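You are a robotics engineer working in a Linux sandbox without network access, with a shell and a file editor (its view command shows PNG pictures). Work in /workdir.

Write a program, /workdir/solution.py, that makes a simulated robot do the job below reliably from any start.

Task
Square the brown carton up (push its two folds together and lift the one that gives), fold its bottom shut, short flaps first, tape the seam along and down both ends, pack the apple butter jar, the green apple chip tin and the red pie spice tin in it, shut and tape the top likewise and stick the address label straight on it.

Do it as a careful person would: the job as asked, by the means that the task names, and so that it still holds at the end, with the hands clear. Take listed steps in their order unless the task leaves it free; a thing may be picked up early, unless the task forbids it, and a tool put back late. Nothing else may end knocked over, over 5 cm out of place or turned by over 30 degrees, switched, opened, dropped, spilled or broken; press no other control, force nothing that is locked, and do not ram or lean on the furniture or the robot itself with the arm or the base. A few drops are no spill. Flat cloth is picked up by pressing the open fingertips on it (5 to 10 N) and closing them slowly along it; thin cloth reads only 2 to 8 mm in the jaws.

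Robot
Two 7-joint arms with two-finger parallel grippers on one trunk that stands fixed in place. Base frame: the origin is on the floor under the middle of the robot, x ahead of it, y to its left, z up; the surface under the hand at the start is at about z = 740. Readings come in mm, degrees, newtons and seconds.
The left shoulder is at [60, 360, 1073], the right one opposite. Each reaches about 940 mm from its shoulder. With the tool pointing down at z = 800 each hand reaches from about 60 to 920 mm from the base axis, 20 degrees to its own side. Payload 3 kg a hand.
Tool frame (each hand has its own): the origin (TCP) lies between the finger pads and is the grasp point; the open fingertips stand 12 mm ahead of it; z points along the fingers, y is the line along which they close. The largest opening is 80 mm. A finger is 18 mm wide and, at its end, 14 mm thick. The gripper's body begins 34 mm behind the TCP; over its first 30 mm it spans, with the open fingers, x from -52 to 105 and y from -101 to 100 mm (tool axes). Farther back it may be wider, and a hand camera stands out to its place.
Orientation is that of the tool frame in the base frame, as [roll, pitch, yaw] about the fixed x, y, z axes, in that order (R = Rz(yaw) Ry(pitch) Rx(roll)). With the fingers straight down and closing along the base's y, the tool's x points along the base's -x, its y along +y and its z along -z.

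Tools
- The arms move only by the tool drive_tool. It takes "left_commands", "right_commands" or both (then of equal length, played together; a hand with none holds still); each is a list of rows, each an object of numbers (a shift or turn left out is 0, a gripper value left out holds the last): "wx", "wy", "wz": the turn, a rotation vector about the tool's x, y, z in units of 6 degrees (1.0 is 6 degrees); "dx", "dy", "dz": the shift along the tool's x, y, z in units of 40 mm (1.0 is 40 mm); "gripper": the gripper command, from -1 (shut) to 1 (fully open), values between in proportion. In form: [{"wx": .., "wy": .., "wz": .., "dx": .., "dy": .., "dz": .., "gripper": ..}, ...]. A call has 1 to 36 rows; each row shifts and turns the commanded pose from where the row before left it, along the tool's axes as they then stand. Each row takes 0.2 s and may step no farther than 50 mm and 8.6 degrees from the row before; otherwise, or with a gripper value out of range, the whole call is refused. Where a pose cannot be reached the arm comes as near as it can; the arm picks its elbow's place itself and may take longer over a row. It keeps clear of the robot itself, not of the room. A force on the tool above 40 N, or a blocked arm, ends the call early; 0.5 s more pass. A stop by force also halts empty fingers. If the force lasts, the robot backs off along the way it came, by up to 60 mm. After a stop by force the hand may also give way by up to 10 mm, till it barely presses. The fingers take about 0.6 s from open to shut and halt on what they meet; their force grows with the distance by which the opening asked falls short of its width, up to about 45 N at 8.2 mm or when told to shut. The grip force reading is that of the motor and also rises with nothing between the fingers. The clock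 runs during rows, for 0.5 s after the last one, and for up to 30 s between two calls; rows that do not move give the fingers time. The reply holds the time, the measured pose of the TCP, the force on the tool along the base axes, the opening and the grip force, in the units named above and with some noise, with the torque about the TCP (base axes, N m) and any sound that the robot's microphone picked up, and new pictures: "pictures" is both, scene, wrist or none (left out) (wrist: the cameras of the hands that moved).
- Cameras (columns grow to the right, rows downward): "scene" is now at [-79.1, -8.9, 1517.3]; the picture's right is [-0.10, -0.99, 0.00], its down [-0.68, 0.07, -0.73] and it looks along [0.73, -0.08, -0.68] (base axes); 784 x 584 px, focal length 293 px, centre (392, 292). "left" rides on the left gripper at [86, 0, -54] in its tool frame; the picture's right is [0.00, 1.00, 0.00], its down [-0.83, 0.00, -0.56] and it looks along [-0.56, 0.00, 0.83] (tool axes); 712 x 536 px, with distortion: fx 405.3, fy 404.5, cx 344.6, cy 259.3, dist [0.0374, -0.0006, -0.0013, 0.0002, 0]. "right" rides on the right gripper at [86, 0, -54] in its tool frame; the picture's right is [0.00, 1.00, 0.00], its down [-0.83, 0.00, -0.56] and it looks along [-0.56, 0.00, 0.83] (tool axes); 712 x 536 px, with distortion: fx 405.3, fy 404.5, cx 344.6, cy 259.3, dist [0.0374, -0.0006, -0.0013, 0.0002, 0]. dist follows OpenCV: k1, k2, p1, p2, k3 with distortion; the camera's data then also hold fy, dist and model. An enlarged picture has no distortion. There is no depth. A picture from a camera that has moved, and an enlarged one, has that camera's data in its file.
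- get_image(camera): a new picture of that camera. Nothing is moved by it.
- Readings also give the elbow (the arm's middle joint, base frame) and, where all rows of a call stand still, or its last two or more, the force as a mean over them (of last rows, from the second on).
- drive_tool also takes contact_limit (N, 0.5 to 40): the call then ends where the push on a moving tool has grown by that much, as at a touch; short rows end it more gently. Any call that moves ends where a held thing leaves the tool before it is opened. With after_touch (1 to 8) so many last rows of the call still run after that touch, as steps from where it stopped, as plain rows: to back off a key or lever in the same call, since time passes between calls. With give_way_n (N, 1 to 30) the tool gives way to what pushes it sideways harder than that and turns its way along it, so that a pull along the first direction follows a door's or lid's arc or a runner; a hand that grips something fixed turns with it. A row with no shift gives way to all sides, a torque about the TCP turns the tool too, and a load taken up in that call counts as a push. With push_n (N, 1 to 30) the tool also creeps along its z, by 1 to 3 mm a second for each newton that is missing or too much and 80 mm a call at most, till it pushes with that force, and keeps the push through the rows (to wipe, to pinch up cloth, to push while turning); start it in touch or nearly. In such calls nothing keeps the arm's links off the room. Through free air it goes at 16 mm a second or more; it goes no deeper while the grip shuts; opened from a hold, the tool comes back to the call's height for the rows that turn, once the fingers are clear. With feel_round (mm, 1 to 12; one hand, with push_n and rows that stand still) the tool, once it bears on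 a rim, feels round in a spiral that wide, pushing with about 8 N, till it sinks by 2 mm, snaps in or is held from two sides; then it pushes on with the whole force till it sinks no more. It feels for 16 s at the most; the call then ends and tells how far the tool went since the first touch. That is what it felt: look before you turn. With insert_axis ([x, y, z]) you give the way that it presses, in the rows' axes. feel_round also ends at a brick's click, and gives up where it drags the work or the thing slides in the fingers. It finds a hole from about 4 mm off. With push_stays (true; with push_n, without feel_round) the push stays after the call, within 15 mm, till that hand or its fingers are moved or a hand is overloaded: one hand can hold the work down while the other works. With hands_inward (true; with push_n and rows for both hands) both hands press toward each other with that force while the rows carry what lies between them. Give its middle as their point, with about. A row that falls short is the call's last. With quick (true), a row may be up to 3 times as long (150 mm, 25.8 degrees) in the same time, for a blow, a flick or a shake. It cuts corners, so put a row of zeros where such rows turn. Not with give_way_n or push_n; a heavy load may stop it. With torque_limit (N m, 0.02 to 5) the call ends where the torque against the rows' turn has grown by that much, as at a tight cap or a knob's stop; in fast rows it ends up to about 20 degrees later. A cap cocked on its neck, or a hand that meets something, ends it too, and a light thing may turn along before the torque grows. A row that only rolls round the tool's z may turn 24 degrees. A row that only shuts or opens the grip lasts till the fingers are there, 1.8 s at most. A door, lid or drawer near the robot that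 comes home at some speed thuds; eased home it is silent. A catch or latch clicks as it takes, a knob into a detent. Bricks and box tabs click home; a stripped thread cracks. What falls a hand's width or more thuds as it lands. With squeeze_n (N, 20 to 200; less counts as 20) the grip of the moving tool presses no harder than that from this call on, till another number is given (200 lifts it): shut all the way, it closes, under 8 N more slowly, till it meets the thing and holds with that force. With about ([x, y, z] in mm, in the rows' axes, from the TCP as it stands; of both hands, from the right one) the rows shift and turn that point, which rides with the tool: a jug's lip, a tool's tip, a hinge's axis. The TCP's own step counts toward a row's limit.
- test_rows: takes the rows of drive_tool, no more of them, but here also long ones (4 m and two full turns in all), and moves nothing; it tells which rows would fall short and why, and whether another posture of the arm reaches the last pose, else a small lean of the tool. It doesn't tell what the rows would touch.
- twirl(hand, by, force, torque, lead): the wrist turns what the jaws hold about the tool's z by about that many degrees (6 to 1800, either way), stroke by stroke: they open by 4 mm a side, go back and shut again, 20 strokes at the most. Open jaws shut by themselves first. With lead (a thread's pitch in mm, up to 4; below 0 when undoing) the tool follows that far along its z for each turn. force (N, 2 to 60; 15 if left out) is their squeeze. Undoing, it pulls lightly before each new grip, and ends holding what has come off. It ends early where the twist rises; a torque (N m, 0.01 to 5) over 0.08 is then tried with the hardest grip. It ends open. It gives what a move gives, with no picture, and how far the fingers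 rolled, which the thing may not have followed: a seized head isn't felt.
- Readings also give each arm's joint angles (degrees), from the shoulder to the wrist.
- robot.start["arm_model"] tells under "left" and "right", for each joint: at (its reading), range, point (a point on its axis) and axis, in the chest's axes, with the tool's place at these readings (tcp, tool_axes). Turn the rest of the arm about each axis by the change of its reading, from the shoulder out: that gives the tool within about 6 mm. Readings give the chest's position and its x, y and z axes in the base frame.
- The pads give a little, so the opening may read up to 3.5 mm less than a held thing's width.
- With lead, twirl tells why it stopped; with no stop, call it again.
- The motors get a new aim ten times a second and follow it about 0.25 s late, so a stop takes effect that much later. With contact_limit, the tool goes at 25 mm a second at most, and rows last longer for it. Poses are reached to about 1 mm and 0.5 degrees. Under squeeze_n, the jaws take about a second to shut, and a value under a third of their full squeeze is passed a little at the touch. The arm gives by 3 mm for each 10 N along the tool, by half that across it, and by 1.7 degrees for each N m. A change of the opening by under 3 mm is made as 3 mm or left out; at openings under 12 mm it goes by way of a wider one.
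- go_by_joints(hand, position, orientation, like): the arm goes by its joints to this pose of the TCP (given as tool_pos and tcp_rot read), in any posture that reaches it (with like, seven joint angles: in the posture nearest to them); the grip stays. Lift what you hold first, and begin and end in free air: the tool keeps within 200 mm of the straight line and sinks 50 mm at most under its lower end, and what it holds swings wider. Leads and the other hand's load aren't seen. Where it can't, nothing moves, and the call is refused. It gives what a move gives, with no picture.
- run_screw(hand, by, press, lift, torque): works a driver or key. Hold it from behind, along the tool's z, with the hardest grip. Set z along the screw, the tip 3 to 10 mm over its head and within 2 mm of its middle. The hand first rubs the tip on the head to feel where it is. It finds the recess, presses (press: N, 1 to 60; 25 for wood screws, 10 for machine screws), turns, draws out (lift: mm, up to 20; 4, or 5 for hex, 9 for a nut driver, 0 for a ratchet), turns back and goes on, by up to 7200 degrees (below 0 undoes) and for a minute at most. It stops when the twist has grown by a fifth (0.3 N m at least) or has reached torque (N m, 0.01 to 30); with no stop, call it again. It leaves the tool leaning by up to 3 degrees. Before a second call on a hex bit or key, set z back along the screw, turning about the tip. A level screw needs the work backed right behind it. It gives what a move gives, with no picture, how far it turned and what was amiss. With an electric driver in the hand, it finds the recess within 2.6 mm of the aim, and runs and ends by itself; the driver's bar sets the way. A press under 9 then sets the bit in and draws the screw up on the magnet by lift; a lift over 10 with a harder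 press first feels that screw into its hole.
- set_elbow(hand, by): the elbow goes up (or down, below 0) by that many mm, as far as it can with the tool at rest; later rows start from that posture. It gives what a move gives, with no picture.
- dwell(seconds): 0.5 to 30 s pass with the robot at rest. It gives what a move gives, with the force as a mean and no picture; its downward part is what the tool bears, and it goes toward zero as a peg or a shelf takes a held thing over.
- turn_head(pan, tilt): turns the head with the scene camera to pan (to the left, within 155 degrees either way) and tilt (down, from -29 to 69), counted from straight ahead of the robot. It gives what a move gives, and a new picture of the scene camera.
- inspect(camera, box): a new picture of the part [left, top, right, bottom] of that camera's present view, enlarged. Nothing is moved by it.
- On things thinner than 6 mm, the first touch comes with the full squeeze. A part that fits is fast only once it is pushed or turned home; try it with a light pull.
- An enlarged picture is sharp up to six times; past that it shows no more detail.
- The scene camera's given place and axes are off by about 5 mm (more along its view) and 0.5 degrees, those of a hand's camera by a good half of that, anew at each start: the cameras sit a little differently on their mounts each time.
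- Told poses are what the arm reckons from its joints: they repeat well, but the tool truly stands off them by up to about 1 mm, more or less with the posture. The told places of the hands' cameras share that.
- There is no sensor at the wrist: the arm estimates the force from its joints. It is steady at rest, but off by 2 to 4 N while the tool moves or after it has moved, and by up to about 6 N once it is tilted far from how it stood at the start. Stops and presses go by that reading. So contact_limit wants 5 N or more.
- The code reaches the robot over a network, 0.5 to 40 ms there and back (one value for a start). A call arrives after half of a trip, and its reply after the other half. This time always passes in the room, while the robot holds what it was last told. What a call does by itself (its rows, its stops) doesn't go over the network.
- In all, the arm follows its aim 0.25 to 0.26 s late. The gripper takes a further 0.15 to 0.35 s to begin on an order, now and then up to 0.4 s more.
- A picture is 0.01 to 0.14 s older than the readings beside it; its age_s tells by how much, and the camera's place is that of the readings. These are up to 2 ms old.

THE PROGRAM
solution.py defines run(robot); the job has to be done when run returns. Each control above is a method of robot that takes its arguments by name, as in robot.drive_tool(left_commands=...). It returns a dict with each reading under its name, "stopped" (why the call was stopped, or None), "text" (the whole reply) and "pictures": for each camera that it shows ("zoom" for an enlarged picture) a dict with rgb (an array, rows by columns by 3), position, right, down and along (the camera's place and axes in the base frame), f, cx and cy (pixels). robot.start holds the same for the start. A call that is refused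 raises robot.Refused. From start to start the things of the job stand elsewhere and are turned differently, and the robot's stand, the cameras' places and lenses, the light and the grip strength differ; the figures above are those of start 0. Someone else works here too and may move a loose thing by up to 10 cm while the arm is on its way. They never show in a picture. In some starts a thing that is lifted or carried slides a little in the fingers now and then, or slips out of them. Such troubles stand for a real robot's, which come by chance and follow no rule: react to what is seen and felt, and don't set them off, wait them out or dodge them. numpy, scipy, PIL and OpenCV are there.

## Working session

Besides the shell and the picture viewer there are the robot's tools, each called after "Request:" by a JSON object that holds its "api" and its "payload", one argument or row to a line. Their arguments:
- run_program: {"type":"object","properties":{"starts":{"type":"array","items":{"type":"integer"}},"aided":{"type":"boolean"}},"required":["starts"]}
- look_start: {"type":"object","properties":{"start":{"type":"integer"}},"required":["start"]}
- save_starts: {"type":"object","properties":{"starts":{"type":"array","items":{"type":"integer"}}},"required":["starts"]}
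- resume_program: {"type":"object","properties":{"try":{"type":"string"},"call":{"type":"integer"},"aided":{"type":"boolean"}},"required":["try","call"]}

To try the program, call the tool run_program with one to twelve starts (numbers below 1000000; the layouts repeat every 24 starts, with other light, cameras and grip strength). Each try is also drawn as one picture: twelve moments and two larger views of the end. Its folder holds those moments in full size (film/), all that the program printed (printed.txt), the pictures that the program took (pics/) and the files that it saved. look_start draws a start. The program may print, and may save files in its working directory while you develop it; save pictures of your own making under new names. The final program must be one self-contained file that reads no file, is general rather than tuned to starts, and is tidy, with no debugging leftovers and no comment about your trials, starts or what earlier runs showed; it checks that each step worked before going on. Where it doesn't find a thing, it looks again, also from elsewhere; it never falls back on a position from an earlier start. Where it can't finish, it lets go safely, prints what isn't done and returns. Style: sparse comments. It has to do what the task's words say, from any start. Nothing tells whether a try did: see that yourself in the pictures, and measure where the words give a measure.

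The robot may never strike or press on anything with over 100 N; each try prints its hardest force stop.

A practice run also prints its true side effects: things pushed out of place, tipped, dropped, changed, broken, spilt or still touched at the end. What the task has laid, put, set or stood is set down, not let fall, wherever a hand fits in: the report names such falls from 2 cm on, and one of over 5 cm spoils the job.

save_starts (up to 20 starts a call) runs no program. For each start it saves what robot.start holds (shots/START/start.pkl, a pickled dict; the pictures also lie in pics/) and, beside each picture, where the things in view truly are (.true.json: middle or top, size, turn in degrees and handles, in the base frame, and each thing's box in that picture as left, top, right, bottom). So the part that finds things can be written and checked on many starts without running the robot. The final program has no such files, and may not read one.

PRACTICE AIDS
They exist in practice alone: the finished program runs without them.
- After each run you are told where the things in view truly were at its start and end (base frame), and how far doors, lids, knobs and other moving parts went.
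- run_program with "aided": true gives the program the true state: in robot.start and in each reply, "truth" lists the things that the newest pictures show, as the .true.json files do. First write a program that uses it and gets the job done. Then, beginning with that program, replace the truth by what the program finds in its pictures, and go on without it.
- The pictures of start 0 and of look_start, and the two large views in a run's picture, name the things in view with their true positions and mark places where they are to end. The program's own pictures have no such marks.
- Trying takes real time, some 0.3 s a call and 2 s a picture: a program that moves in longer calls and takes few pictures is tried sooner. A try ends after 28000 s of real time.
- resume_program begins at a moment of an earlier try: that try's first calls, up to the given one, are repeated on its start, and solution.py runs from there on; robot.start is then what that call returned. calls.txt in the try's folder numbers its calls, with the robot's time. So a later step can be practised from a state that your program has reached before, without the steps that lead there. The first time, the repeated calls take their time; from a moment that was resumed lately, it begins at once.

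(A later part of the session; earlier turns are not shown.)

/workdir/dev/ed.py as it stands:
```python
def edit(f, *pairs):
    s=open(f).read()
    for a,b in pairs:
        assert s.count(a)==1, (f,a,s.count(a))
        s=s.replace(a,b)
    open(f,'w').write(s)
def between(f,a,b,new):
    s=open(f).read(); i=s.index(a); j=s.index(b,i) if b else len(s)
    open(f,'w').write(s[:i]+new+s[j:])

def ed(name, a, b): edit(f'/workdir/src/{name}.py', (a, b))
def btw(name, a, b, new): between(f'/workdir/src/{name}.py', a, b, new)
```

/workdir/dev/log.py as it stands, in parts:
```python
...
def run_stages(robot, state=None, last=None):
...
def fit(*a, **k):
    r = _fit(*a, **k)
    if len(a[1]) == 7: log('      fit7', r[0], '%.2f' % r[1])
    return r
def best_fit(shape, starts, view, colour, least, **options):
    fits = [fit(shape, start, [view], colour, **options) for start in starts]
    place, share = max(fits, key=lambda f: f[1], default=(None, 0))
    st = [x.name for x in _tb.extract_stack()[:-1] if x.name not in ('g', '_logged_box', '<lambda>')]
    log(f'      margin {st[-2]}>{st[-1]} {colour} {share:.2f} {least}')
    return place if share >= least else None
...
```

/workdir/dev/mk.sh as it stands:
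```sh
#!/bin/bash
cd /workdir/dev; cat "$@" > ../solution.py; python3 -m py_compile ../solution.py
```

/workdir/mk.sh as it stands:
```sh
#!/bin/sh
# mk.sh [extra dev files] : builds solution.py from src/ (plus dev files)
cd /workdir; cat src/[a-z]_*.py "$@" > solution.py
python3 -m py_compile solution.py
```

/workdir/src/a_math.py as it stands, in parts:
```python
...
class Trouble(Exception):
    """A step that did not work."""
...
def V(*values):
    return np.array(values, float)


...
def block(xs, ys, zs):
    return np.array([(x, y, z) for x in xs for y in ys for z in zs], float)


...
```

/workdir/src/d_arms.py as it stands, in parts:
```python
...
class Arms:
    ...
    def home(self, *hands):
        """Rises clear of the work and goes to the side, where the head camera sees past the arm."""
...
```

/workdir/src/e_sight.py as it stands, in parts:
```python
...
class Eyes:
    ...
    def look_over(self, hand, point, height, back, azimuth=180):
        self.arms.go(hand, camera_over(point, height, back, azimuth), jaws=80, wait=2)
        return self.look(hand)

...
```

Request:
{"api": "run_program", "payload": {
  "starts": [56,71,54,29,31,35,37,38,40,41,42,45],
  "aided": true
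}}

```text
start 56: the program ran to its end; ended at 49 s after 30 calls; force stops 0; side effects: none; picture: runs/085_start56/film.png
truly, at the start (base frame, mm): brown carton middle [676.0, 35.0, 742.0], turned -95.0 degrees; apple butter jar middle [713.0, 202.0, 773.0], turned -156.0 degrees; brown carton inside top [631.0, 39.0, 813.0], turned -95.0 degrees; green apple chip tin middle [920.0, 117.0, 775.0], turned 140.0 degrees; red pie spice tin middle [721.0, 314.0, 767.0], turned 102.0 degrees; address label middle [704.0, -289.0, 815.0], turned -91.0 degrees; label feeder middle [730.0, -290.0, 777.0], turned -91.0 degrees; brown carton back wall middle [664.0, -105.0, 751.0], turned to 178.0 degrees (shut 90.0, open 0.0); brown carton back top flap middle [750.0, -112.0, 751.0], turned to 0.0 degrees (shut 90.0, open 0.0); brown carton back bottom flap middle [578.0, -97.0, 751.0], turned to 0.0 degrees (shut 90.0, open 0.0); brown carton left bottom flap middle [596.0, 72.0, 748.0], turned to 0.0 degrees (shut 90.0, open 0.0); brown carton front bottom flap middle [590.0, 42.0, 742.0], turned to 0.0 degrees (shut 90.0, open 0.0); brown carton left wall middle [678.0, 65.0, 748.0], turned to 2.0 degrees (shut 90.0, open 0.0); brown carton front top flap middle [762.0, 27.0, 742.0], turned to 0.0 degrees (shut 90.0, open 0.0); brown carton left top flap middle [760.0, 58.0, 748.0], turned to 0.0 degrees (shut 90.0, open 0.0)
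truly, at the end (base frame, mm): brown carton middle [663.0, 39.0, 745.0], turned -89.0 degrees; apple butter jar middle [713.0, 202.0, 773.0], turned -156.0 degrees; brown carton inside top [618.0, 36.0, 817.0], turned -89.0 degrees; green apple chip tin middle [924.0, 126.0, 775.0], turned 132.0 degrees; red pie spice tin middle [721.0, 314.0, 767.0], turned 102.0 degrees; address label middle [704.0, -289.0, 815.0], turned -91.0 degrees; label feeder middle [730.0, -290.0, 777.0], turned -91.0 degrees
truly, parts that move: brown carton back wall turns from 90 (shut) to 0 (open) degrees: 178 at the start, 178 to 178 on the way, 178 at the end; brown carton back top flap turns from 90 (shut) to 0 (open) degrees: 0 at the start, 0 to 1 on the way, 1 at the end; brown carton back bottom flap turns from 90 (shut) to 0 (open) degrees: 0 at the start, 0 to 0.2 on the way, 0.2 at the end; brown carton left bottom flap turns from 90 (shut) to 0 (open) degrees: 0 at the start, 0 to 0 on the way, 0 at the end; brown carton front bottom flap turns from 90 (shut) to 0 (open) degrees: 0 at the start, 0 to 0 on the way, 0 at the end; brown carton left wall turns from 90 (shut) to 0 (open) degrees: 2 at the start, 2 to 2 on the way, 2 at the end; brown carton front top flap turns from 90 (shut) to 0 (open) degrees: 0 at the start, 0 to 0 on the way, 0 at the end; brown carton left top flap turns from 90 (shut) to 0 (open) degrees: 0 at the start, 0 to 0 on the way, 0 at the end
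done to look, call 18
dropped at -45 1

start 71: the program ran to its end; ended at 48 s after 30 calls; force stops 0; side effects: none; picture: runs/085_start71/film.png
truly, at the start (base frame, mm): brown carton middle [709.0, 43.0, 742.0], turned -78.0 degrees; apple butter jar middle [865.0, 303.0, 773.0], turned 65.0 degrees; brown carton inside top [666.0, 34.0, 813.0], turned -78.0 degrees; green apple chip tin middle [765.0, 343.0, 775.0], turned -168.0 degrees; red pie spice tin middle [555.0, 189.0, 767.0], turned -149.0 degrees; address label middle [632.0, -300.0, 815.0], turned -89.0 degrees; label feeder middle [658.0, -300.0, 777.0], turned -89.0 degrees; brown carton back bottom flap middle [654.0, -112.0, 751.0], turned to 0.0 degrees (shut 90.0, open 0.0); brown carton back wall middle [739.0, -93.0, 751.0], turned to 178.0 degrees (shut 90.0, open 0.0); brown carton back top flap middle [823.0, -75.0, 751.0], turned to 0.0 degrees (shut 90.0, open 0.0); brown carton front bottom flap middle [625.0, 25.0, 742.0], turned to 0.0 degrees (shut 90.0, open 0.0); brown carton left bottom flap middle [622.0, 55.0, 748.0], turned to 0.0 degrees (shut 90.0, open 0.0); brown carton left wall middle [703.0, 73.0, 748.0], turned to 2.0 degrees (shut 90.0, open 0.0); brown carton front top flap middle [794.0, 62.0, 742.0], turned to 0.0 degrees (shut 90.0, open 0.0); brown carton left top flap middle [783.0, 90.0, 748.0], turned to 0.0 degrees (shut 90.0, open 0.0); red tape gun middle [770.0, -472.0, 769.0], turned 7.0 degrees
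truly, at the end (base frame, mm): brown carton middle [711.0, 60.0, 745.0], turned -81.0 degrees; apple butter jar middle [865.0, 303.0, 773.0], turned 65.0 degrees; brown carton inside top [668.0, 50.0, 817.0], turned -81.0 degrees; green apple chip tin middle [765.0, 343.0, 775.0], turned -168.0 degrees; red pie spice tin middle [555.0, 189.0, 767.0], turned -149.0 degrees; address label middle [632.0, -300.0, 815.0], turned -89.0 degrees; label feeder middle [658.0, -300.0, 777.0], turned -89.0 degrees; red tape gun middle [723.0, -209.0, 793.0], turned 178.0 degrees
truly, parts that move: brown carton back bottom flap turns from 90 (shut) to 0 (open) degrees: 0 at the start, 0 to 0.4 on the way, 0.4 at the end; brown carton back wall turns from 90 (shut) to 0 (open) degrees: 178 at the start, 178 to 178 on the way, 178 at the end; brown carton back top flap turns from 90 (shut) to 0 (open) degrees: 0 at the start, 0 to 0.2 on the way, 0.2 at the end; brown carton front bottom flap turns from 90 (shut) to 0 (open) degrees: 0 at the start, 0 to 0.1 on the way, 0.1 at the end; brown carton left bottom flap turns from 90 (shut) to 0 (open) degrees: 0 at the start, 0 to 0.4 on the way, 0.4 at the end; brown carton left wall turns from 90 (shut) to 0 (open) degrees: 2 at the start, 2 to 2 on the way, 2 at the end; brown carton front top flap turns from 90 (shut) to 0 (open) degrees: 0 at the start, 0 to 0 on the way, 0 at the end; brown carton left top flap turns from 90 (shut) to 0 (open) degrees: 0 at the start, 0 to 0 on the way, 0 at the end
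done to look, call 18
dropped at -45 0

start 54: the program ran to its end; ended at 46 s after 30 calls; force stops 0; side effects: none; picture: runs/085_start54/film.png
truly, at the start (base frame, mm): brown carton middle [648.0, 80.0, 742.0], turned -72.0 degrees; apple butter jar middle [591.0, 297.0, 773.0], turned 178.0 degrees; brown carton inside top [606.0, 66.0, 813.0], turned -72.0 degrees; green apple chip tin middle [807.0, 351.0, 775.0], turned -105.0 degrees; red pie spice tin middle [728.0, 383.0, 767.0], turned 83.0 degrees; address label middle [542.0, -258.0, 815.0], turned -107.0 degrees; brown carton back bottom flap middle [609.0, -80.0, 751.0], turned to 0.0 degrees (shut 90.0, open 0.0); label feeder middle [566.0, -266.0, 777.0], turned -107.0 degrees; brown carton back wall middle [691.0, -53.0, 751.0], turned to 178.0 degrees (shut 90.0, open 0.0); brown carton back top flap middle [774.0, -26.0, 751.0], turned to 0.0 degrees (shut 90.0, open 0.0); brown carton front bottom flap middle [566.0, 53.0, 742.0], turned to 0.0 degrees (shut 90.0, open 0.0); brown carton left bottom flap middle [560.0, 83.0, 748.0], turned to 0.0 degrees (shut 90.0, open 0.0); brown carton left wall middle [639.0, 108.0, 748.0], turned to 2.0 degrees (shut 90.0, open 0.0); brown carton front top flap middle [730.0, 107.0, 742.0], turned to 0.0 degrees (shut 90.0, open 0.0); brown carton left top flap middle [717.0, 134.0, 748.0], turned to 0.0 degrees (shut 90.0, open 0.0)
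truly, at the end (base frame, mm): brown carton middle [643.0, 85.0, 742.0], turned -71.0 degrees; apple butter jar middle [591.0, 297.0, 773.0], turned 178.0 degrees; brown carton inside top [601.0, 71.0, 813.0], turned -71.0 degrees; green apple chip tin middle [807.0, 351.0, 775.0], turned -105.0 degrees; red pie spice tin middle [728.0, 383.0, 767.0], turned 83.0 degrees; address label middle [542.0, -258.0, 815.0], turned -107.0 degrees; label feeder middle [566.0, -266.0, 777.0], turned -107.0 degrees; red tape gun middle [724.0, -234.0, 789.0], turned 152.0 degrees
truly, parts that move: brown carton back bottom flap turns from 90 (shut) to 0 (open) degrees: 0 at the start, -0.8 to 0 on the way, -0.8 at the end; brown carton back wall turns from 90 (shut) to 0 (open) degrees: 178 at the start, 178 to 178 on the way, 178 at the end; brown carton back top flap turns from 90 (shut) to 0 (open) degrees: 0 at the start, 0 to 0.1 on the way, 0.1 at the end; brown carton front bottom flap turns from 90 (shut) to 0 (open) degrees: 0 at the start, 0 to 1.3 on the way, 1.3 at the end; brown carton left bottom flap turns from 90 (shut) to 0 (open) degrees: 0 at the start, -1.2 to 0 on the way, -1.2 at the end; brown carton left wall turns from 90 (shut) to 0 (open) degrees: 2 at the start, 2 to 2 on the way, 2 at the end; brown carton front top flap turns from 90 (shut) to 0 (open) degrees: 0 at the start, 0 to 0 on the way, 0 at the end; brown carton left top flap turns from 90 (shut) to 0 (open) degrees: 0 at the start, 0 to 0 on the way, 0 at the end
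done to look, call 18
dropped at -60 1

start 29: the program ran to its end; ended at 65 s after 41 calls; force stops 0; side effects: none; picture: runs/085_start29/film.png
truly, at the start (base frame, mm): apple butter jar middle [683.0, 303.0, 773.0], turned 45.0 degrees; brown carton inside top [772.0, 41.0, 813.0], turned 172.0 degrees; green apple chip tin middle [787.0, 392.0, 775.0], turned -169.0 degrees; red pie spice tin middle [829.0, 176.0, 767.0], turned 45.0 degrees; address label middle [600.0, -240.0, 815.0], turned -90.0 degrees; label feeder middle [626.0, -240.0, 777.0], turned -90.0 degrees; red tape gun middle [729.0, -376.0, 769.0], turned 10.0 degrees; brown carton back top flap middle [616.0, -70.0, 751.0], turned to 0.0 degrees (shut 90.0, open 0.0); brown carton front top flap middle [754.0, -89.0, 742.0], turned to 0.0 degrees (shut 90.0, open 0.0); brown carton left top flap middle [785.0, -89.0, 748.0], turned to 0.0 degrees (shut 90.0, open 0.0); brown carton back wall middle [627.0, 15.0, 751.0], turned to 178.0 degrees (shut 90.0, open 0.0); brown carton left wall middle [796.0, -7.0, 748.0], turned to 2.0 degrees (shut 90.0, open 0.0)
truly, at the end (base frame, mm): apple butter jar middle [683.0, 303.0, 773.0], turned 45.0 degrees; brown carton inside top [776.0, 51.0, 817.0], turned 171.0 degrees; green apple chip tin middle [787.0, 392.0, 775.0], turned -169.0 degrees; red pie spice tin middle [829.0, 176.0, 767.0], turned 45.0 degrees; address label middle [600.0, -240.0, 815.0], turned -90.0 degrees; label feeder middle [626.0, -240.0, 777.0], turned -90.0 degrees
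truly, parts that move: brown carton back top flap turns from 90 (shut) to 0 (open) degrees: 0 at the start, 0 to 0.6 on the way, 0.6 at the end; brown carton front top flap turns from 90 (shut) to 0 (open) degrees: 0 at the start, 0 to 0.8 on the way, 0.8 at the end; brown carton left top flap turns from 90 (shut) to 0 (open) degrees: 0 at the start, -0.8 to 0 on the way, -0.8 at the end; brown carton back wall turns from 90 (shut) to 0 (open) degrees: 178 at the start, 178 to 178 on the way, 178 at the end; brown carton left wall turns from 90 (shut) to 0 (open) degrees: 2 at the start, 2 to 2 on the way, 2 at the end; brown carton right wall turns from 90 (shut) to 0 (open) degrees: 2 at the start, 2 to 2 on the way, 2 at the end; brown carton right top flap turns from 90 (shut) to 0 (open) degrees: -0 at the start, -0.2 to -0 on the way, -0.2 at the end; brown carton back bottom flap turns from 90 (shut) to 0 (open) degrees: 0 at the start, 0 to 0.1 on the way, 0.1 at the end
done to look, call 19
dropped at -60 0

start 31: the program ran to its end; ended at 47 s after 30 calls; force stops 0; side effects: parcel gun on the floor; picture: runs/085_start31/film.png
truly, at the start (base frame, mm): brown carton middle [697.0, 163.0, 742.0], turned -79.0 degrees; apple butter jar middle [721.0, 321.0, 773.0], turned -121.0 degrees; brown carton inside top [653.0, 155.0, 813.0], turned -79.0 degrees; green apple chip tin middle [851.0, 395.0, 775.0], turned -156.0 degrees; red pie spice tin middle [554.0, 312.0, 767.0], turned -173.0 degrees; address label middle [579.0, -167.0, 815.0], turned -87.0 degrees; label feeder middle [605.0, -166.0, 777.0], turned -87.0 degrees; brown carton right bottom flap middle [647.0, -19.0, 744.0], turned to -0.0 degrees (shut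 90.0, open 0.0); brown carton back bottom flap middle [638.0, 10.0, 751.0], turned to 0.0 degrees (shut 90.0, open 0.0); brown carton right wall middle [729.0, -4.0, 744.0], turned to 2.0 degrees (shut 90.0, open 0.0); brown carton back wall middle [723.0, 26.0, 751.0], turned to 178.0 degrees (shut 90.0, open 0.0); brown carton right top flap middle [810.0, 11.0, 744.0], turned to -0.0 degrees (shut 90.0, open 0.0); red tape gun middle [786.0, -342.0, 769.0], turned -1.0 degrees; brown carton back top flap middle [808.0, 42.0, 751.0], turned to 0.0 degrees (shut 90.0, open 0.0); brown carton left bottom flap middle [611.0, 178.0, 748.0], turned to 0.0 degrees (shut 90.0, open 0.0); brown carton front bottom flap middle [612.0, 147.0, 742.0], turned to 0.0 degrees (shut 90.0, open 0.0)
truly, at the end (base frame, mm): brown carton middle [697.0, 163.0, 742.0], turned -79.0 degrees; apple butter jar middle [721.0, 321.0, 773.0], turned -121.0 degrees; brown carton inside top [653.0, 155.0, 813.0], turned -79.0 degrees; green apple chip tin middle [851.0, 395.0, 775.0], turned -156.0 degrees; red pie spice tin middle [554.0, 312.0, 767.0], turned -173.0 degrees; address label middle [579.0, -167.0, 815.0], turned -87.0 degrees; red tape gun middle [549.0, -264.0, 881.0], turned -15.0 degrees; label feeder middle [605.0, -166.0, 777.0], turned -87.0 degrees; brown carton right bottom flap middle [647.0, -19.0, 744.0], turned to -0.0 degrees (shut 90.0, open 0.0); brown carton back bottom flap middle [638.0, 10.0, 751.0], turned to 0.0 degrees (shut 90.0, open 0.0); brown carton left bottom flap middle [611.0, 178.0, 748.0], turned to 0.0 degrees (shut 90.0, open 0.0)
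truly, parts that move: brown carton right bottom flap turns from 90 (shut) to 0 (open) degrees: -0 at the start, -0 to -0 on the way, -0 at the end; brown carton back bottom flap turns from 90 (shut) to 0 (open) degrees: 0 at the start, 0 to 0 on the way, 0 at the end; brown carton right wall turns from 90 (shut) to 0 (open) degrees: 2 at the start, 2 to 2 on the way, 2 at the end; brown carton back wall turns from 90 (shut) to 0 (open) degrees: 178 at the start, 178 to 178 on the way, 178 at the end; brown carton right top flap turns from 90 (shut) to 0 (open) degrees: -0 at the start, -0 to -0 on the way, -0 at the end; brown carton back top flap turns from 90 (shut) to 0 (open) degrees: 0 at the start, 0 to 0 on the way, 0 at the end; brown carton left bottom flap turns from 90 (shut) to 0 (open) degrees: 0 at the start, 0 to 0 on the way, 0 at the end; brown carton front bottom flap turns from 90 (shut) to 0 (open) degrees: 0 at the start, 0 to 0 on the way, 0 at the end
done to look, call 18
dropped at -75 1

start 35: the program ran to its end; ended at 47 s after 31 calls; force stops 0; side effects: parcel gun on the floor; picture: runs/085_start35/film.png
truly, at the start (base frame, mm): brown carton middle [587.0, 50.0, 742.0], turned -84.0 degrees; apple butter jar middle [793.0, 208.0, 773.0], turned 122.0 degrees; brown carton inside top [543.0, 45.0, 813.0], turned -84.0 degrees; green apple chip tin middle [754.0, 305.0, 775.0], turned 105.0 degrees; red pie spice tin middle [669.0, 246.0, 767.0], turned -88.0 degrees; address label middle [593.0, -270.0, 815.0], turned -93.0 degrees; label feeder middle [619.0, -271.0, 777.0], turned -93.0 degrees; brown carton back bottom flap middle [516.0, -98.0, 751.0], turned to 0.0 degrees (shut 90.0, open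 0.0); brown carton back wall middle [602.0, -89.0, 751.0], turned to 178.0 degrees (shut 90.0, open 0.0); brown carton back top flap middle [687.0, -81.0, 751.0], turned to 0.0 degrees (shut 90.0, open 0.0); brown carton front bottom flap middle [501.0, 41.0, 742.0], turned to 0.0 degrees (shut 90.0, open 0.0); brown carton left bottom flap middle [502.0, 71.0, 748.0], turned to 0.0 degrees (shut 90.0, open 0.0); brown carton left wall middle [584.0, 80.0, 748.0], turned to 2.0 degrees (shut 90.0, open 0.0); brown carton front top flap middle [673.0, 59.0, 742.0], turned to 0.0 degrees (shut 90.0, open 0.0); brown carton left top flap middle [666.0, 88.0, 748.0], turned to 0.0 degrees (shut 90.0, open 0.0); red tape gun middle [724.0, -464.0, 769.0], turned 13.0 degrees
truly, at the end (base frame, mm): brown carton middle [587.0, 50.0, 745.0], turned -84.0 degrees; apple butter jar middle [793.0, 208.0, 773.0], turned 122.0 degrees; brown carton inside top [543.0, 43.0, 817.0], turned -84.0 degrees; green apple chip tin middle [754.0, 305.0, 775.0], turned 105.0 degrees; red pie spice tin middle [669.0, 246.0, 767.0], turned -88.0 degrees; address label middle [593.0, -270.0, 815.0], turned -93.0 degrees; red tape gun middle [494.0, -197.0, 908.0], turned 55.0 degrees; label feeder middle [619.0, -271.0, 777.0], turned -93.0 degrees; brown carton right bottom flap middle [523.0, -128.0, 742.0], turned to 0.1 degrees (shut 90.0, open 0.0); brown carton back bottom flap middle [516.0, -99.0, 749.0], turned to 0.4 degrees (shut 90.0, open 0.0); brown carton right wall middle [605.0, -120.0, 742.0], turned to 2.0 degrees (shut 90.0, open 0.0); brown carton back wall middle [602.0, -90.0, 749.0], turned to 178.0 degrees (shut 90.0, open 0.0); brown carton back top flap middle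 [687.0, -81.0, 749.0], turned to -0.0 degrees (shut 90.0, open 0.0); brown carton front bottom flap middle [501.0, 41.0, 745.0], turned to 0.1 degrees (shut 90.0, open 0.0); brown carton left bottom flap middle [502.0, 71.0, 753.0], turned to 0.0 degrees (shut 90.0, open 0.0); brown carton left wall middle [584.0, 79.0, 753.0], turned to 2.0 degrees (shut 90.0, open 0.0)
truly, parts that move: brown carton back bottom flap turns from 90 (shut) to 0 (open) degrees: 0 at the start, 0 to 0.4 on the way, 0.4 at the end; brown carton back wall turns from 90 (shut) to 0 (open) degrees: 178 at the start, 178 to 178 on the way, 178 at the end; brown carton back top flap turns from 90 (shut) to 0 (open) degrees: 0 at the start, 0 to 0 on the way, -0 at the end; brown carton front bottom flap turns from 90 (shut) to 0 (open) degrees: 0 at the start, 0 to 0.1 on the way, 0.1 at the end; brown carton left bottom flap turns from 90 (shut) to 0 (open) degrees: 0 at the start, 0 to 0 on the way, 0 at the end; brown carton left wall turns from 90 (shut) to 0 (open) degrees: 2 at the start, 2 to 2 on the way, 2 at the end; brown carton front top flap turns from 90 (shut) to 0 (open) degrees: 0 at the start, 0 to 0 on the way, 0 at the end; brown carton left top flap turns from 90 (shut) to 0 (open) degrees: 0 at the start, 0 to 0 on the way, 0 at the end
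done to look, call 18
dropped at -75 0

start 37: the program ran to its end; ended at 48 s after 30 calls; force stops 0; side effects: none; picture: runs/085_start37/film.png
truly, at the start (base frame, mm): brown carton middle [658.0, 21.0, 742.0], turned -103.0 degrees; apple butter jar middle [680.0, 214.0, 773.0], turned -89.0 degrees; brown carton inside top [615.0, 31.0, 813.0], turned -103.0 degrees; green apple chip tin middle [592.0, 303.0, 775.0], turned -70.0 degrees; red pie spice tin middle [771.0, 303.0, 767.0], turned -12.0 degrees; address label middle [627.0, -298.0, 815.0], turned -109.0 degrees; brown carton back bottom flap middle [543.0, -97.0, 751.0], turned to 0.0 degrees (shut 90.0, open 0.0); brown carton back wall middle [627.0, -116.0, 751.0], turned to 178.0 degrees (shut 90.0, open 0.0); brown carton front bottom flap middle [574.0, 40.0, 742.0], turned to 0.0 degrees (shut 90.0, open 0.0); brown carton back top flap middle [711.0, -135.0, 751.0], turned to 0.0 degrees (shut 90.0, open 0.0); brown carton left bottom flap middle [584.0, 68.0, 748.0], turned to 0.0 degrees (shut 90.0, open 0.0); label feeder middle [652.0, -307.0, 777.0], turned -109.0 degrees; brown carton left wall middle [665.0, 50.0, 748.0], turned to 2.0 degrees (shut 90.0, open 0.0); brown carton front top flap middle [742.0, 1.0, 742.0], turned to 0.0 degrees (shut 90.0, open 0.0); brown carton left top flap middle [745.0, 31.0, 748.0], turned to 0.0 degrees (shut 90.0, open 0.0)
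truly, at the end (base frame, mm): brown carton middle [658.0, 22.0, 745.0], turned -104.0 degrees; apple butter jar middle [680.0, 214.0, 773.0], turned -89.0 degrees; brown carton inside top [615.0, 31.0, 817.0], turned -104.0 degrees; green apple chip tin middle [592.0, 303.0, 775.0], turned -70.0 degrees; red pie spice tin middle [771.0, 303.0, 767.0], turned -12.0 degrees; address label middle [627.0, -298.0, 815.0], turned -109.0 degrees; label feeder middle [652.0, -307.0, 777.0], turned -109.0 degrees; red tape gun middle [767.0, -228.0, 795.0], turned 176.0 degrees
truly, parts that move: brown carton back bottom flap turns from 90 (shut) to 0 (open) degrees: 0 at the start, -0.1 to 0 on the way, -0.1 at the end; brown carton back wall turns from 90 (shut) to 0 (open) degrees: 178 at the start, 178 to 178 on the way, 178 at the end; brown carton front bottom flap turns from 90 (shut) to 0 (open) degrees: 0 at the start, 0 to 0 on the way, 0 at the end; brown carton back top flap turns from 90 (shut) to 0 (open) degrees: 0 at the start, 0 to 0.5 on the way, 0.5 at the end; brown carton left bottom flap turns from 90 (shut) to 0 (open) degrees: 0 at the start, 0 to 0 on the way, 0 at the end; brown carton left wall turns from 90 (shut) to 0 (open) degrees: 2 at the start, 2 to 2 on the way, 2 at the end; brown carton front top flap turns from 90 (shut) to 0 (open) degrees: 0 at the start, 0 to 0 on the way, 0 at the end; brown carton left top flap turns from 90 (shut) to 0 (open) degrees: 0 at the start, 0 to 0 on the way, 0 at the end
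done to look, call 18
dropped at -30 1

start 38: the program ran to its end; ended at 48 s after 30 calls; force stops 0; side effects: none; picture: runs/085_start38/film.png
truly, at the start (base frame, mm): brown carton middle [629.0, 117.0, 742.0], turned -88.0 degrees; apple butter jar middle [591.0, 453.0, 773.0], turned -112.0 degrees; brown carton inside top [585.0, 115.0, 813.0], turned -88.0 degrees; green apple chip tin middle [558.0, 290.0, 775.0], turned -75.0 degrees; red pie spice tin middle [730.0, 287.0, 767.0], turned 134.0 degrees; address label middle [541.0, -214.0, 815.0], turned -95.0 degrees; brown carton back bottom flap middle [548.0, -26.0, 751.0], turned to 0.0 degrees (shut 90.0, open 0.0); brown carton right bottom flap middle [553.0, -56.0, 744.0], turned to -0.0 degrees (shut 90.0, open 0.0); label feeder middle [567.0, -217.0, 777.0], turned -95.0 degrees; brown carton back wall middle [634.0, -23.0, 751.0], turned to 178.0 degrees (shut 90.0, open 0.0); brown carton front bottom flap middle [543.0, 114.0, 742.0], turned to 0.0 degrees (shut 90.0, open 0.0); brown carton left bottom flap middle [546.0, 144.0, 748.0], turned to 0.0 degrees (shut 90.0, open 0.0); brown carton back top flap middle [720.0, -20.0, 751.0], turned to 0.0 degrees (shut 90.0, open 0.0); brown carton left wall middle [628.0, 147.0, 748.0], turned to 2.0 degrees (shut 90.0, open 0.0); brown carton front top flap middle [716.0, 120.0, 742.0], turned to 0.0 degrees (shut 90.0, open 0.0); brown carton left top flap middle [711.0, 150.0, 748.0], turned to 0.0 degrees (shut 90.0, open 0.0)
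truly, at the end (base frame, mm): brown carton middle [629.0, 117.0, 742.0], turned -88.0 degrees; apple butter jar middle [591.0, 453.0, 773.0], turned -112.0 degrees; brown carton inside top [585.0, 115.0, 813.0], turned -88.0 degrees; green apple chip tin middle [558.0, 290.0, 775.0], turned -75.0 degrees; red pie spice tin middle [730.0, 287.0, 767.0], turned 134.0 degrees; address label middle [541.0, -214.0, 815.0], turned -95.0 degrees; label feeder middle [567.0, -217.0, 777.0], turned -95.0 degrees; brown carton left bottom flap middle [546.0, 144.0, 748.0], turned to 0.0 degrees (shut 90.0, open 0.0)
truly, parts that move: brown carton back bottom flap turns from 90 (shut) to 0 (open) degrees: 0 at the start, 0 to 0 on the way, 0 at the end; brown carton right bottom flap turns from 90 (shut) to 0 (open) degrees: -0 at the start, -0 to -0 on the way, -0 at the end; brown carton back wall turns from 90 (shut) to 0 (open) degrees: 178 at the start, 178 to 178 on the way, 178 at the end; brown carton front bottom flap turns from 90 (shut) to 0 (open) degrees: 0 at the start, 0 to 0 on the way, 0 at the end; brown carton left bottom flap turns from 90 (shut) to 0 (open) degrees: 0 at the start, 0 to 0 on the way, 0 at the end; brown carton back top flap turns from 90 (shut) to 0 (open) degrees: 0 at the start, 0 to 0 on the way, 0 at the end; brown carton left wall turns from 90 (shut) to 0 (open) degrees: 2 at the start, 2 to 2 on the way, 2 at the end; brown carton front top flap turns from 90 (shut) to 0 (open) degrees: 0 at the start, 0 to 0 on the way, 0 at the end
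done to look, call 18
dropped at -30 0

start 40: the program ran to its end; ended at 47 s after 30 calls; force stops 0; side effects: none; picture: runs/085_start40/film.png
truly, at the start (base frame, mm): brown carton middle [711.0, 101.0, 742.0], turned -84.0 degrees; apple butter jar middle [846.0, 228.0, 773.0], turned -155.0 degrees; brown carton inside top [667.0, 97.0, 813.0], turned -84.0 degrees; green apple chip tin middle [938.0, 204.0, 775.0], turned -84.0 degrees; red pie spice tin middle [683.0, 299.0, 767.0], turned -57.0 degrees; address label middle [699.0, -250.0, 815.0], turned -91.0 degrees; label feeder middle [725.0, -251.0, 777.0], turned -91.0 degrees; brown carton back bottom flap middle [641.0, -47.0, 751.0], turned to 0.0 degrees (shut 90.0, open 0.0); brown carton back wall middle [727.0, -38.0, 751.0], turned to 178.0 degrees (shut 90.0, open 0.0); brown carton left bottom flap middle [626.0, 123.0, 748.0], turned to 0.0 degrees (shut 90.0, open 0.0); brown carton back top flap middle [812.0, -28.0, 751.0], turned to 0.0 degrees (shut 90.0, open 0.0); brown carton front bottom flap middle [626.0, 92.0, 742.0], turned to 0.0 degrees (shut 90.0, open 0.0); brown carton left wall middle [708.0, 131.0, 748.0], turned to 2.0 degrees (shut 90.0, open 0.0)
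truly, at the end (base frame, mm): brown carton middle [712.0, 101.0, 742.0], turned -84.0 degrees; apple butter jar middle [846.0, 228.0, 773.0], turned -155.0 degrees; brown carton inside top [668.0, 97.0, 814.0], turned -84.0 degrees; green apple chip tin middle [938.0, 204.0, 775.0], turned -84.0 degrees; red pie spice tin middle [683.0, 299.0, 767.0], turned -57.0 degrees; address label middle [699.0, -250.0, 815.0], turned -91.0 degrees; red tape gun middle [575.0, -231.0, 770.0], turned -122.0 degrees; label feeder middle [725.0, -251.0, 777.0], turned -91.0 degrees; brown carton right bottom flap middle [648.0, -76.0, 744.0], turned to -0.1 degrees (shut 90.0, open 0.0); brown carton back bottom flap middle [641.0, -47.0, 750.0], turned to 0.5 degrees (shut 90.0, open 0.0); brown carton right wall middle [730.0, -68.0, 744.0], turned to 2.0 degrees (shut 90.0, open 0.0)
truly, parts that move: brown carton back bottom flap turns from 90 (shut) to 0 (open) degrees: 0 at the start, 0 to 0.5 on the way, 0.5 at the end; brown carton back wall turns from 90 (shut) to 0 (open) degrees: 178 at the start, 178 to 178 on the way, 178 at the end; brown carton left bottom flap turns from 90 (shut) to 0 (open) degrees: 0 at the start, 0 to 0 on the way, 0 at the end; brown carton back top flap turns from 90 (shut) to 0 (open) degrees: 0 at the start, 0 to 0 on the way, 0 at the end; brown carton front bottom flap turns from 90 (shut) to 0 (open) degrees: 0 at the start, 0 to 0 on the way, 0 at the end; brown carton left wall turns from 90 (shut) to 0 (open) degrees: 2 at the start, 2 to 2 on the way, 2 at the end; brown carton right bottom flap turns from 90 (shut) to 0 (open) degrees: -0 at the start, -0.1 to -0 on the way, -0.1 at the end; brown carton left top flap turns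 from 90 (shut) to 0 (open) degrees: 0 at the start, 0 to 0 on the way, 0 at the end
done to look, call 18
dropped at -60 1

start 41: the program ran to its end; ended at 47 s after 30 calls; force stops 0; side effects: none; picture: runs/085_start41/film.png
truly, at the start (base frame, mm): brown carton middle [636.0, -3.0, 742.0], turned -76.0 degrees; apple butter jar middle [648.0, 185.0, 773.0], turned -136.0 degrees; brown carton inside top [593.0, -13.0, 813.0], turned -76.0 degrees; green apple chip tin middle [756.0, 235.0, 775.0], turned 78.0 degrees; red pie spice tin middle [729.0, 315.0, 767.0], turned 129.0 degrees; address label middle [574.0, -333.0, 815.0], turned -79.0 degrees; label feeder middle [600.0, -328.0, 777.0], turned -79.0 degrees; brown carton back bottom flap middle [586.0, -159.0, 751.0], turned to 0.0 degrees (shut 90.0, open 0.0); brown carton back wall middle [669.0, -139.0, 751.0], turned to 178.0 degrees (shut 90.0, open 0.0); brown carton left wall middle [629.0, 27.0, 748.0], turned to 2.0 degrees (shut 90.0, open 0.0); brown carton back top flap middle [753.0, -118.0, 751.0], turned to 0.0 degrees (shut 90.0, open 0.0); brown carton left top flap middle [709.0, 46.0, 748.0], turned to 0.0 degrees (shut 90.0, open 0.0); brown carton left bottom flap middle [549.0, 7.0, 748.0], turned to 0.0 degrees (shut 90.0, open 0.0); brown carton front top flap middle [720.0, 18.0, 742.0], turned to 0.0 degrees (shut 90.0, open 0.0); brown carton front bottom flap middle [553.0, -23.0, 742.0], turned to 0.0 degrees (shut 90.0, open 0.0); red tape gun middle [713.0, -513.0, 769.0], turned 7.0 degrees
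truly, at the end (base frame, mm): brown carton middle [640.0, 1.0, 745.0], turned -78.0 degrees; apple butter jar middle [648.0, 185.0, 773.0], turned -136.0 degrees; brown carton inside top [597.0, -11.0, 817.0], turned -78.0 degrees; green apple chip tin middle [756.0, 235.0, 775.0], turned 78.0 degrees; red pie spice tin middle [729.0, 315.0, 767.0], turned 129.0 degrees; address label middle [574.0, -333.0, 815.0], turned -79.0 degrees; label feeder middle [600.0, -328.0, 777.0], turned -79.0 degrees; red tape gun middle [698.0, -224.0, 797.0], turned 166.0 degrees; brown carton right bottom flap middle [594.0, -183.0, 742.0], turned to 0.7 degrees (shut 90.0, open 0.0); brown carton back bottom flap middle [584.0, -154.0, 750.0], turned to -0.6 degrees (shut 90.0, open 0.0)
truly, parts that move: brown carton back bottom flap turns from 90 (shut) to 0 (open) degrees: 0 at the start, -0.6 to 0 on the way, -0.6 at the end; brown carton back wall turns from 90 (shut) to 0 (open) degrees: 178 at the start, 178 to 178 on the way, 178 at the end; brown carton left wall turns from 90 (shut) to 0 (open) degrees: 2 at the start, 2 to 2 on the way, 2 at the end; brown carton back top flap turns from 90 (shut) to 0 (open) degrees: 0 at the start, 0 to 0.1 on the way, 0.1 at the end; brown carton left top flap turns from 90 (shut) to 0 (open) degrees: 0 at the start, 0 to 0 on the way, 0 at the end; brown carton left bottom flap turns from 90 (shut) to 0 (open) degrees: 0 at the start, -0.4 to 0 on the way, -0.4 at the end; brown carton front top flap turns from 90 (shut) to 0 (open) degrees: 0 at the start, 0 to 0 on the way, 0 at the end; brown carton front bottom flap turns from 90 (shut) to 0 (open) degrees: 0 at the start, 0 to 0.4 on the way, 0.4 at the end
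done to look, call 18
dropped at -45 1

start 42: the program ran to its end; ended at 48 s after 30 calls; force stops 0; side effects: none; picture: runs/085_start42/film.png
truly, at the start (base frame, mm): brown carton middle [653.0, 60.0, 742.0], turned -101.0 degrees; apple butter jar middle [633.0, 248.0, 773.0], turned 1.0 degrees; brown carton inside top [609.0, 69.0, 813.0], turned -101.0 degrees; green apple chip tin middle [718.0, 233.0, 775.0], turned -60.0 degrees; red pie spice tin middle [753.0, 317.0, 767.0], turned 108.0 degrees; address label middle [566.0, -320.0, 815.0], turned -101.0 degrees; brown carton back bottom flap middle [542.0, -61.0, 751.0], turned to 0.0 degrees (shut 90.0, open 0.0); brown carton back wall middle [627.0, -77.0, 751.0], turned to 178.0 degrees (shut 90.0, open 0.0); label feeder middle [592.0, -325.0, 777.0], turned -101.0 degrees; brown carton back top flap middle [712.0, -93.0, 751.0], turned to 0.0 degrees (shut 90.0, open 0.0); brown carton left bottom flap middle [578.0, 105.0, 748.0], turned to 0.0 degrees (shut 90.0, open 0.0); brown carton front bottom flap middle [568.0, 77.0, 742.0], turned to 0.0 degrees (shut 90.0, open 0.0); brown carton left wall middle [659.0, 90.0, 748.0], turned to 2.0 degrees (shut 90.0, open 0.0); brown carton front top flap middle [738.0, 44.0, 742.0], turned to 0.0 degrees (shut 90.0, open 0.0); brown carton left top flap middle [740.0, 75.0, 748.0], turned to 0.0 degrees (shut 90.0, open 0.0)
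truly, at the end (base frame, mm): brown carton middle [654.0, 61.0, 742.0], turned -101.0 degrees; apple butter jar middle [633.0, 248.0, 773.0], turned 1.0 degrees; brown carton inside top [610.0, 70.0, 814.0], turned -101.0 degrees; green apple chip tin middle [718.0, 233.0, 775.0], turned -60.0 degrees; red pie spice tin middle [753.0, 317.0, 767.0], turned 108.0 degrees; address label middle [566.0, -320.0, 815.0], turned -101.0 degrees; label feeder middle [591.0, -325.0, 777.0], turned -101.0 degrees; red tape gun middle [583.0, -237.0, 829.0], turned 151.0 degrees
truly, parts that move: brown carton back bottom flap turns from 90 (shut) to 0 (open) degrees: 0 at the start, 0 to 0.5 on the way, 0.5 at the end; brown carton back wall turns from 90 (shut) to 0 (open) degrees: 178 at the start, 178 to 178 on the way, 178 at the end; brown carton back top flap turns from 90 (shut) to 0 (open) degrees: 0 at the start, 0 to 0.1 on the way, 0.1 at the end; brown carton left bottom flap turns from 90 (shut) to 0 (open) degrees: 0 at the start, 0 to 0.2 on the way, 0.2 at the end; brown carton front bottom flap turns from 90 (shut) to 0 (open) degrees: 0 at the start, -0.1 to 0 on the way, -0 at the end; brown carton left wall turns from 90 (shut) to 0 (open) degrees: 2 at the start, 2 to 2 on the way, 2 at the end; brown carton front top flap turns from 90 (shut) to 0 (open) degrees: 0 at the start, -0.1 to 0 on the way, -0 at the end; brown carton left top flap turns from 90 (shut) to 0 (open) degrees: 0 at the start, 0 to 0 on the way, 0 at the end
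done to look, call 18
dropped at -60 0

start 45: the program ran to its end; ended at 49 s after 30 calls; force stops 0; side effects: parcel gun on the floor; picture: runs/085_start45/film.png
truly, at the start (base frame, mm): brown carton middle [723.0, 56.0, 742.0], turned -106.0 degrees; apple butter jar middle [641.0, 225.0, 773.0], turned 57.0 degrees; brown carton inside top [680.0, 69.0, 813.0], turned -106.0 degrees; green apple chip tin middle [636.0, 363.0, 775.0], turned -135.0 degrees; red pie spice tin middle [826.0, 273.0, 767.0], turned 46.0 degrees; address label middle [706.0, -255.0, 815.0], turned -115.0 degrees; label feeder middle [729.0, -266.0, 777.0], turned -115.0 degrees; brown carton back wall middle [683.0, -78.0, 751.0], turned to 178.0 degrees (shut 90.0, open 0.0); brown carton back bottom flap middle [600.0, -54.0, 751.0], turned to 0.0 degrees (shut 90.0, open 0.0); brown carton back top flap middle [766.0, -103.0, 751.0], turned to 0.0 degrees (shut 90.0, open 0.0); brown carton left bottom flap middle [652.0, 108.0, 748.0], turned to 0.0 degrees (shut 90.0, open 0.0); brown carton front bottom flap middle [640.0, 80.0, 742.0], turned to 0.0 degrees (shut 90.0, open 0.0); brown carton front top flap middle [805.0, 32.0, 742.0], turned to 0.0 degrees (shut 90.0, open 0.0); brown carton left wall middle [731.0, 85.0, 748.0], turned to 2.0 degrees (shut 90.0, open 0.0); brown carton left top flap middle [810.0, 62.0, 748.0], turned to 0.0 degrees (shut 90.0, open 0.0)
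truly, at the end (base frame, mm): brown carton middle [723.0, 56.0, 742.0], turned -106.0 degrees; apple butter jar middle [641.0, 225.0, 773.0], turned 57.0 degrees; brown carton inside top [680.0, 69.0, 813.0], turned -106.0 degrees; green apple chip tin middle [636.0, 363.0, 775.0], turned -135.0 degrees; red pie spice tin middle [826.0, 273.0, 767.0], turned 46.0 degrees; address label middle [706.0, -255.0, 815.0], turned -115.0 degrees; label feeder middle [729.0, -266.0, 777.0], turned -115.0 degrees
truly, parts that move: brown carton back wall turns from 90 (shut) to 0 (open) degrees: 178 at the start, 178 to 178 on the way, 178 at the end; brown carton back bottom flap turns from 90 (shut) to 0 (open) degrees: 0 at the start, 0 to 0 on the way, 0 at the end; brown carton back top flap turns from 90 (shut) to 0 (open) degrees: 0 at the start, 0 to 0 on the way, 0 at the end; brown carton left bottom flap turns from 90 (shut) to 0 (open) degrees: 0 at the start, 0 to 0 on the way, 0 at the end; brown carton front bottom flap turns from 90 (shut) to 0 (open) degrees: 0 at the start, 0 to 0 on the way, 0 at the end; brown carton front top flap turns from 90 (shut) to 0 (open) degrees: 0 at the start, 0 to 0 on the way, 0 at the end; brown carton left wall turns from 90 (shut) to 0 (open) degrees: 2 at the start, 2 to 2 on the way, 2 at the end; brown carton left top flap turns from 90 (shut) to 0 (open) degrees: 0 at the start, 0 to 0 on the way, 0 at the end
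done to look, call 18
dropped at -45 0
```

```bash
cd /workdir/dev && python3 - <<'E'
from ed import *
btw('f_job', "        self.arms.home()\n        options = dict(doubt=V(30, 30, 15, *doubt), slack=1.8)", "        self.box = found[:3]\n", '''        eyes, options = self.eyes, dict(doubt=V(30, 30, 15, *doubt), slack=1.8)
        looks = ((partial(eyes.zoom_at, self.box, 150, 260), (0,)), (partial(eyes.zoom_at, self.box, 250, 260), (-70, 0, 70)),
                 (partial(eyes.look_over, 'left', self.box, 480, 220), (-70, 0, 70)))
        self.arms.home()
        for look, shifts in looks:
            views = [look()]
            starts = [V(*self.box + shift, *guess) for shift in block(shifts, shifts, (0,)) for guess in guesses]
            found = best_fit(shape, starts, views[0], 'card', 0.7, reaches=(30, 20, 10, 5, 3, 2), **options)
            if found is not None:
                break
        else:
            raise Trouble(f'the carton is not seen {name}')
        if above:
            views.append(eyes.look_over('left', found, above, 170, found[2] + 180))
            found, _ = fit(shape, found, views, 'card', (5, 3, 2), **options)
        self.arms.home('left')
''')
E
cd /workdir; sed -n '/def locate_box/,/return found/p' src/f_job.py
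cat > dev/x31.py <<'E'

_zoom_at = Eyes.zoom_at
def blind(self, point, radius, height=0):
    v = _zoom_at(self, point, radius, height)
    if height == 260 and radius in (150, 250): v.rgb[:] = 150
    return v
Eyes.zoom_at = blind
def run(robot): run_stages(robot, None, 'tape1')
STATE, BASE = None, 0
E
./mk.sh dev/log.py dev/x31.py
```

```text
    def locate_box(self, name, shape, guesses=((),), doubt=(), above=0):
        """Fits the carton's place near where it should be, and any further parameters from their guesses."""
        eyes, options = self.eyes, dict(doubt=V(30, 30, 15, *doubt), slack=1.8)
        looks = ((partial(eyes.zoom_at, self.box, 150, 260), (0,)), (partial(eyes.zoom_at, self.box, 250, 260), (-70, 0, 70)),
                 (partial(eyes.look_over, 'left', self.box, 480, 220), (-70, 0, 70)))
        self.arms.home()
        for look, shifts in looks:
            views = [look()]
            starts = [V(*self.box + shift, *guess) for shift in block(shifts, shifts, (0,)) for guess in guesses]
            found = best_fit(shape, starts, views[0], 'card', 0.7, reaches=(30, 20, 10, 5, 3, 2), **options)
            if found is not None:
                break
        else:
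            raise Trouble(f'the carton is not seen {name}')
        if above:
            views.append(eyes.look_over('left', found, above, 170, found[2] + 180))
            found, _ = fit(shape, found, views, 'card', (5, 3, 2), **options)
        self.arms.home('left')
        self.box = found[:3]
        return found[3:], views
```

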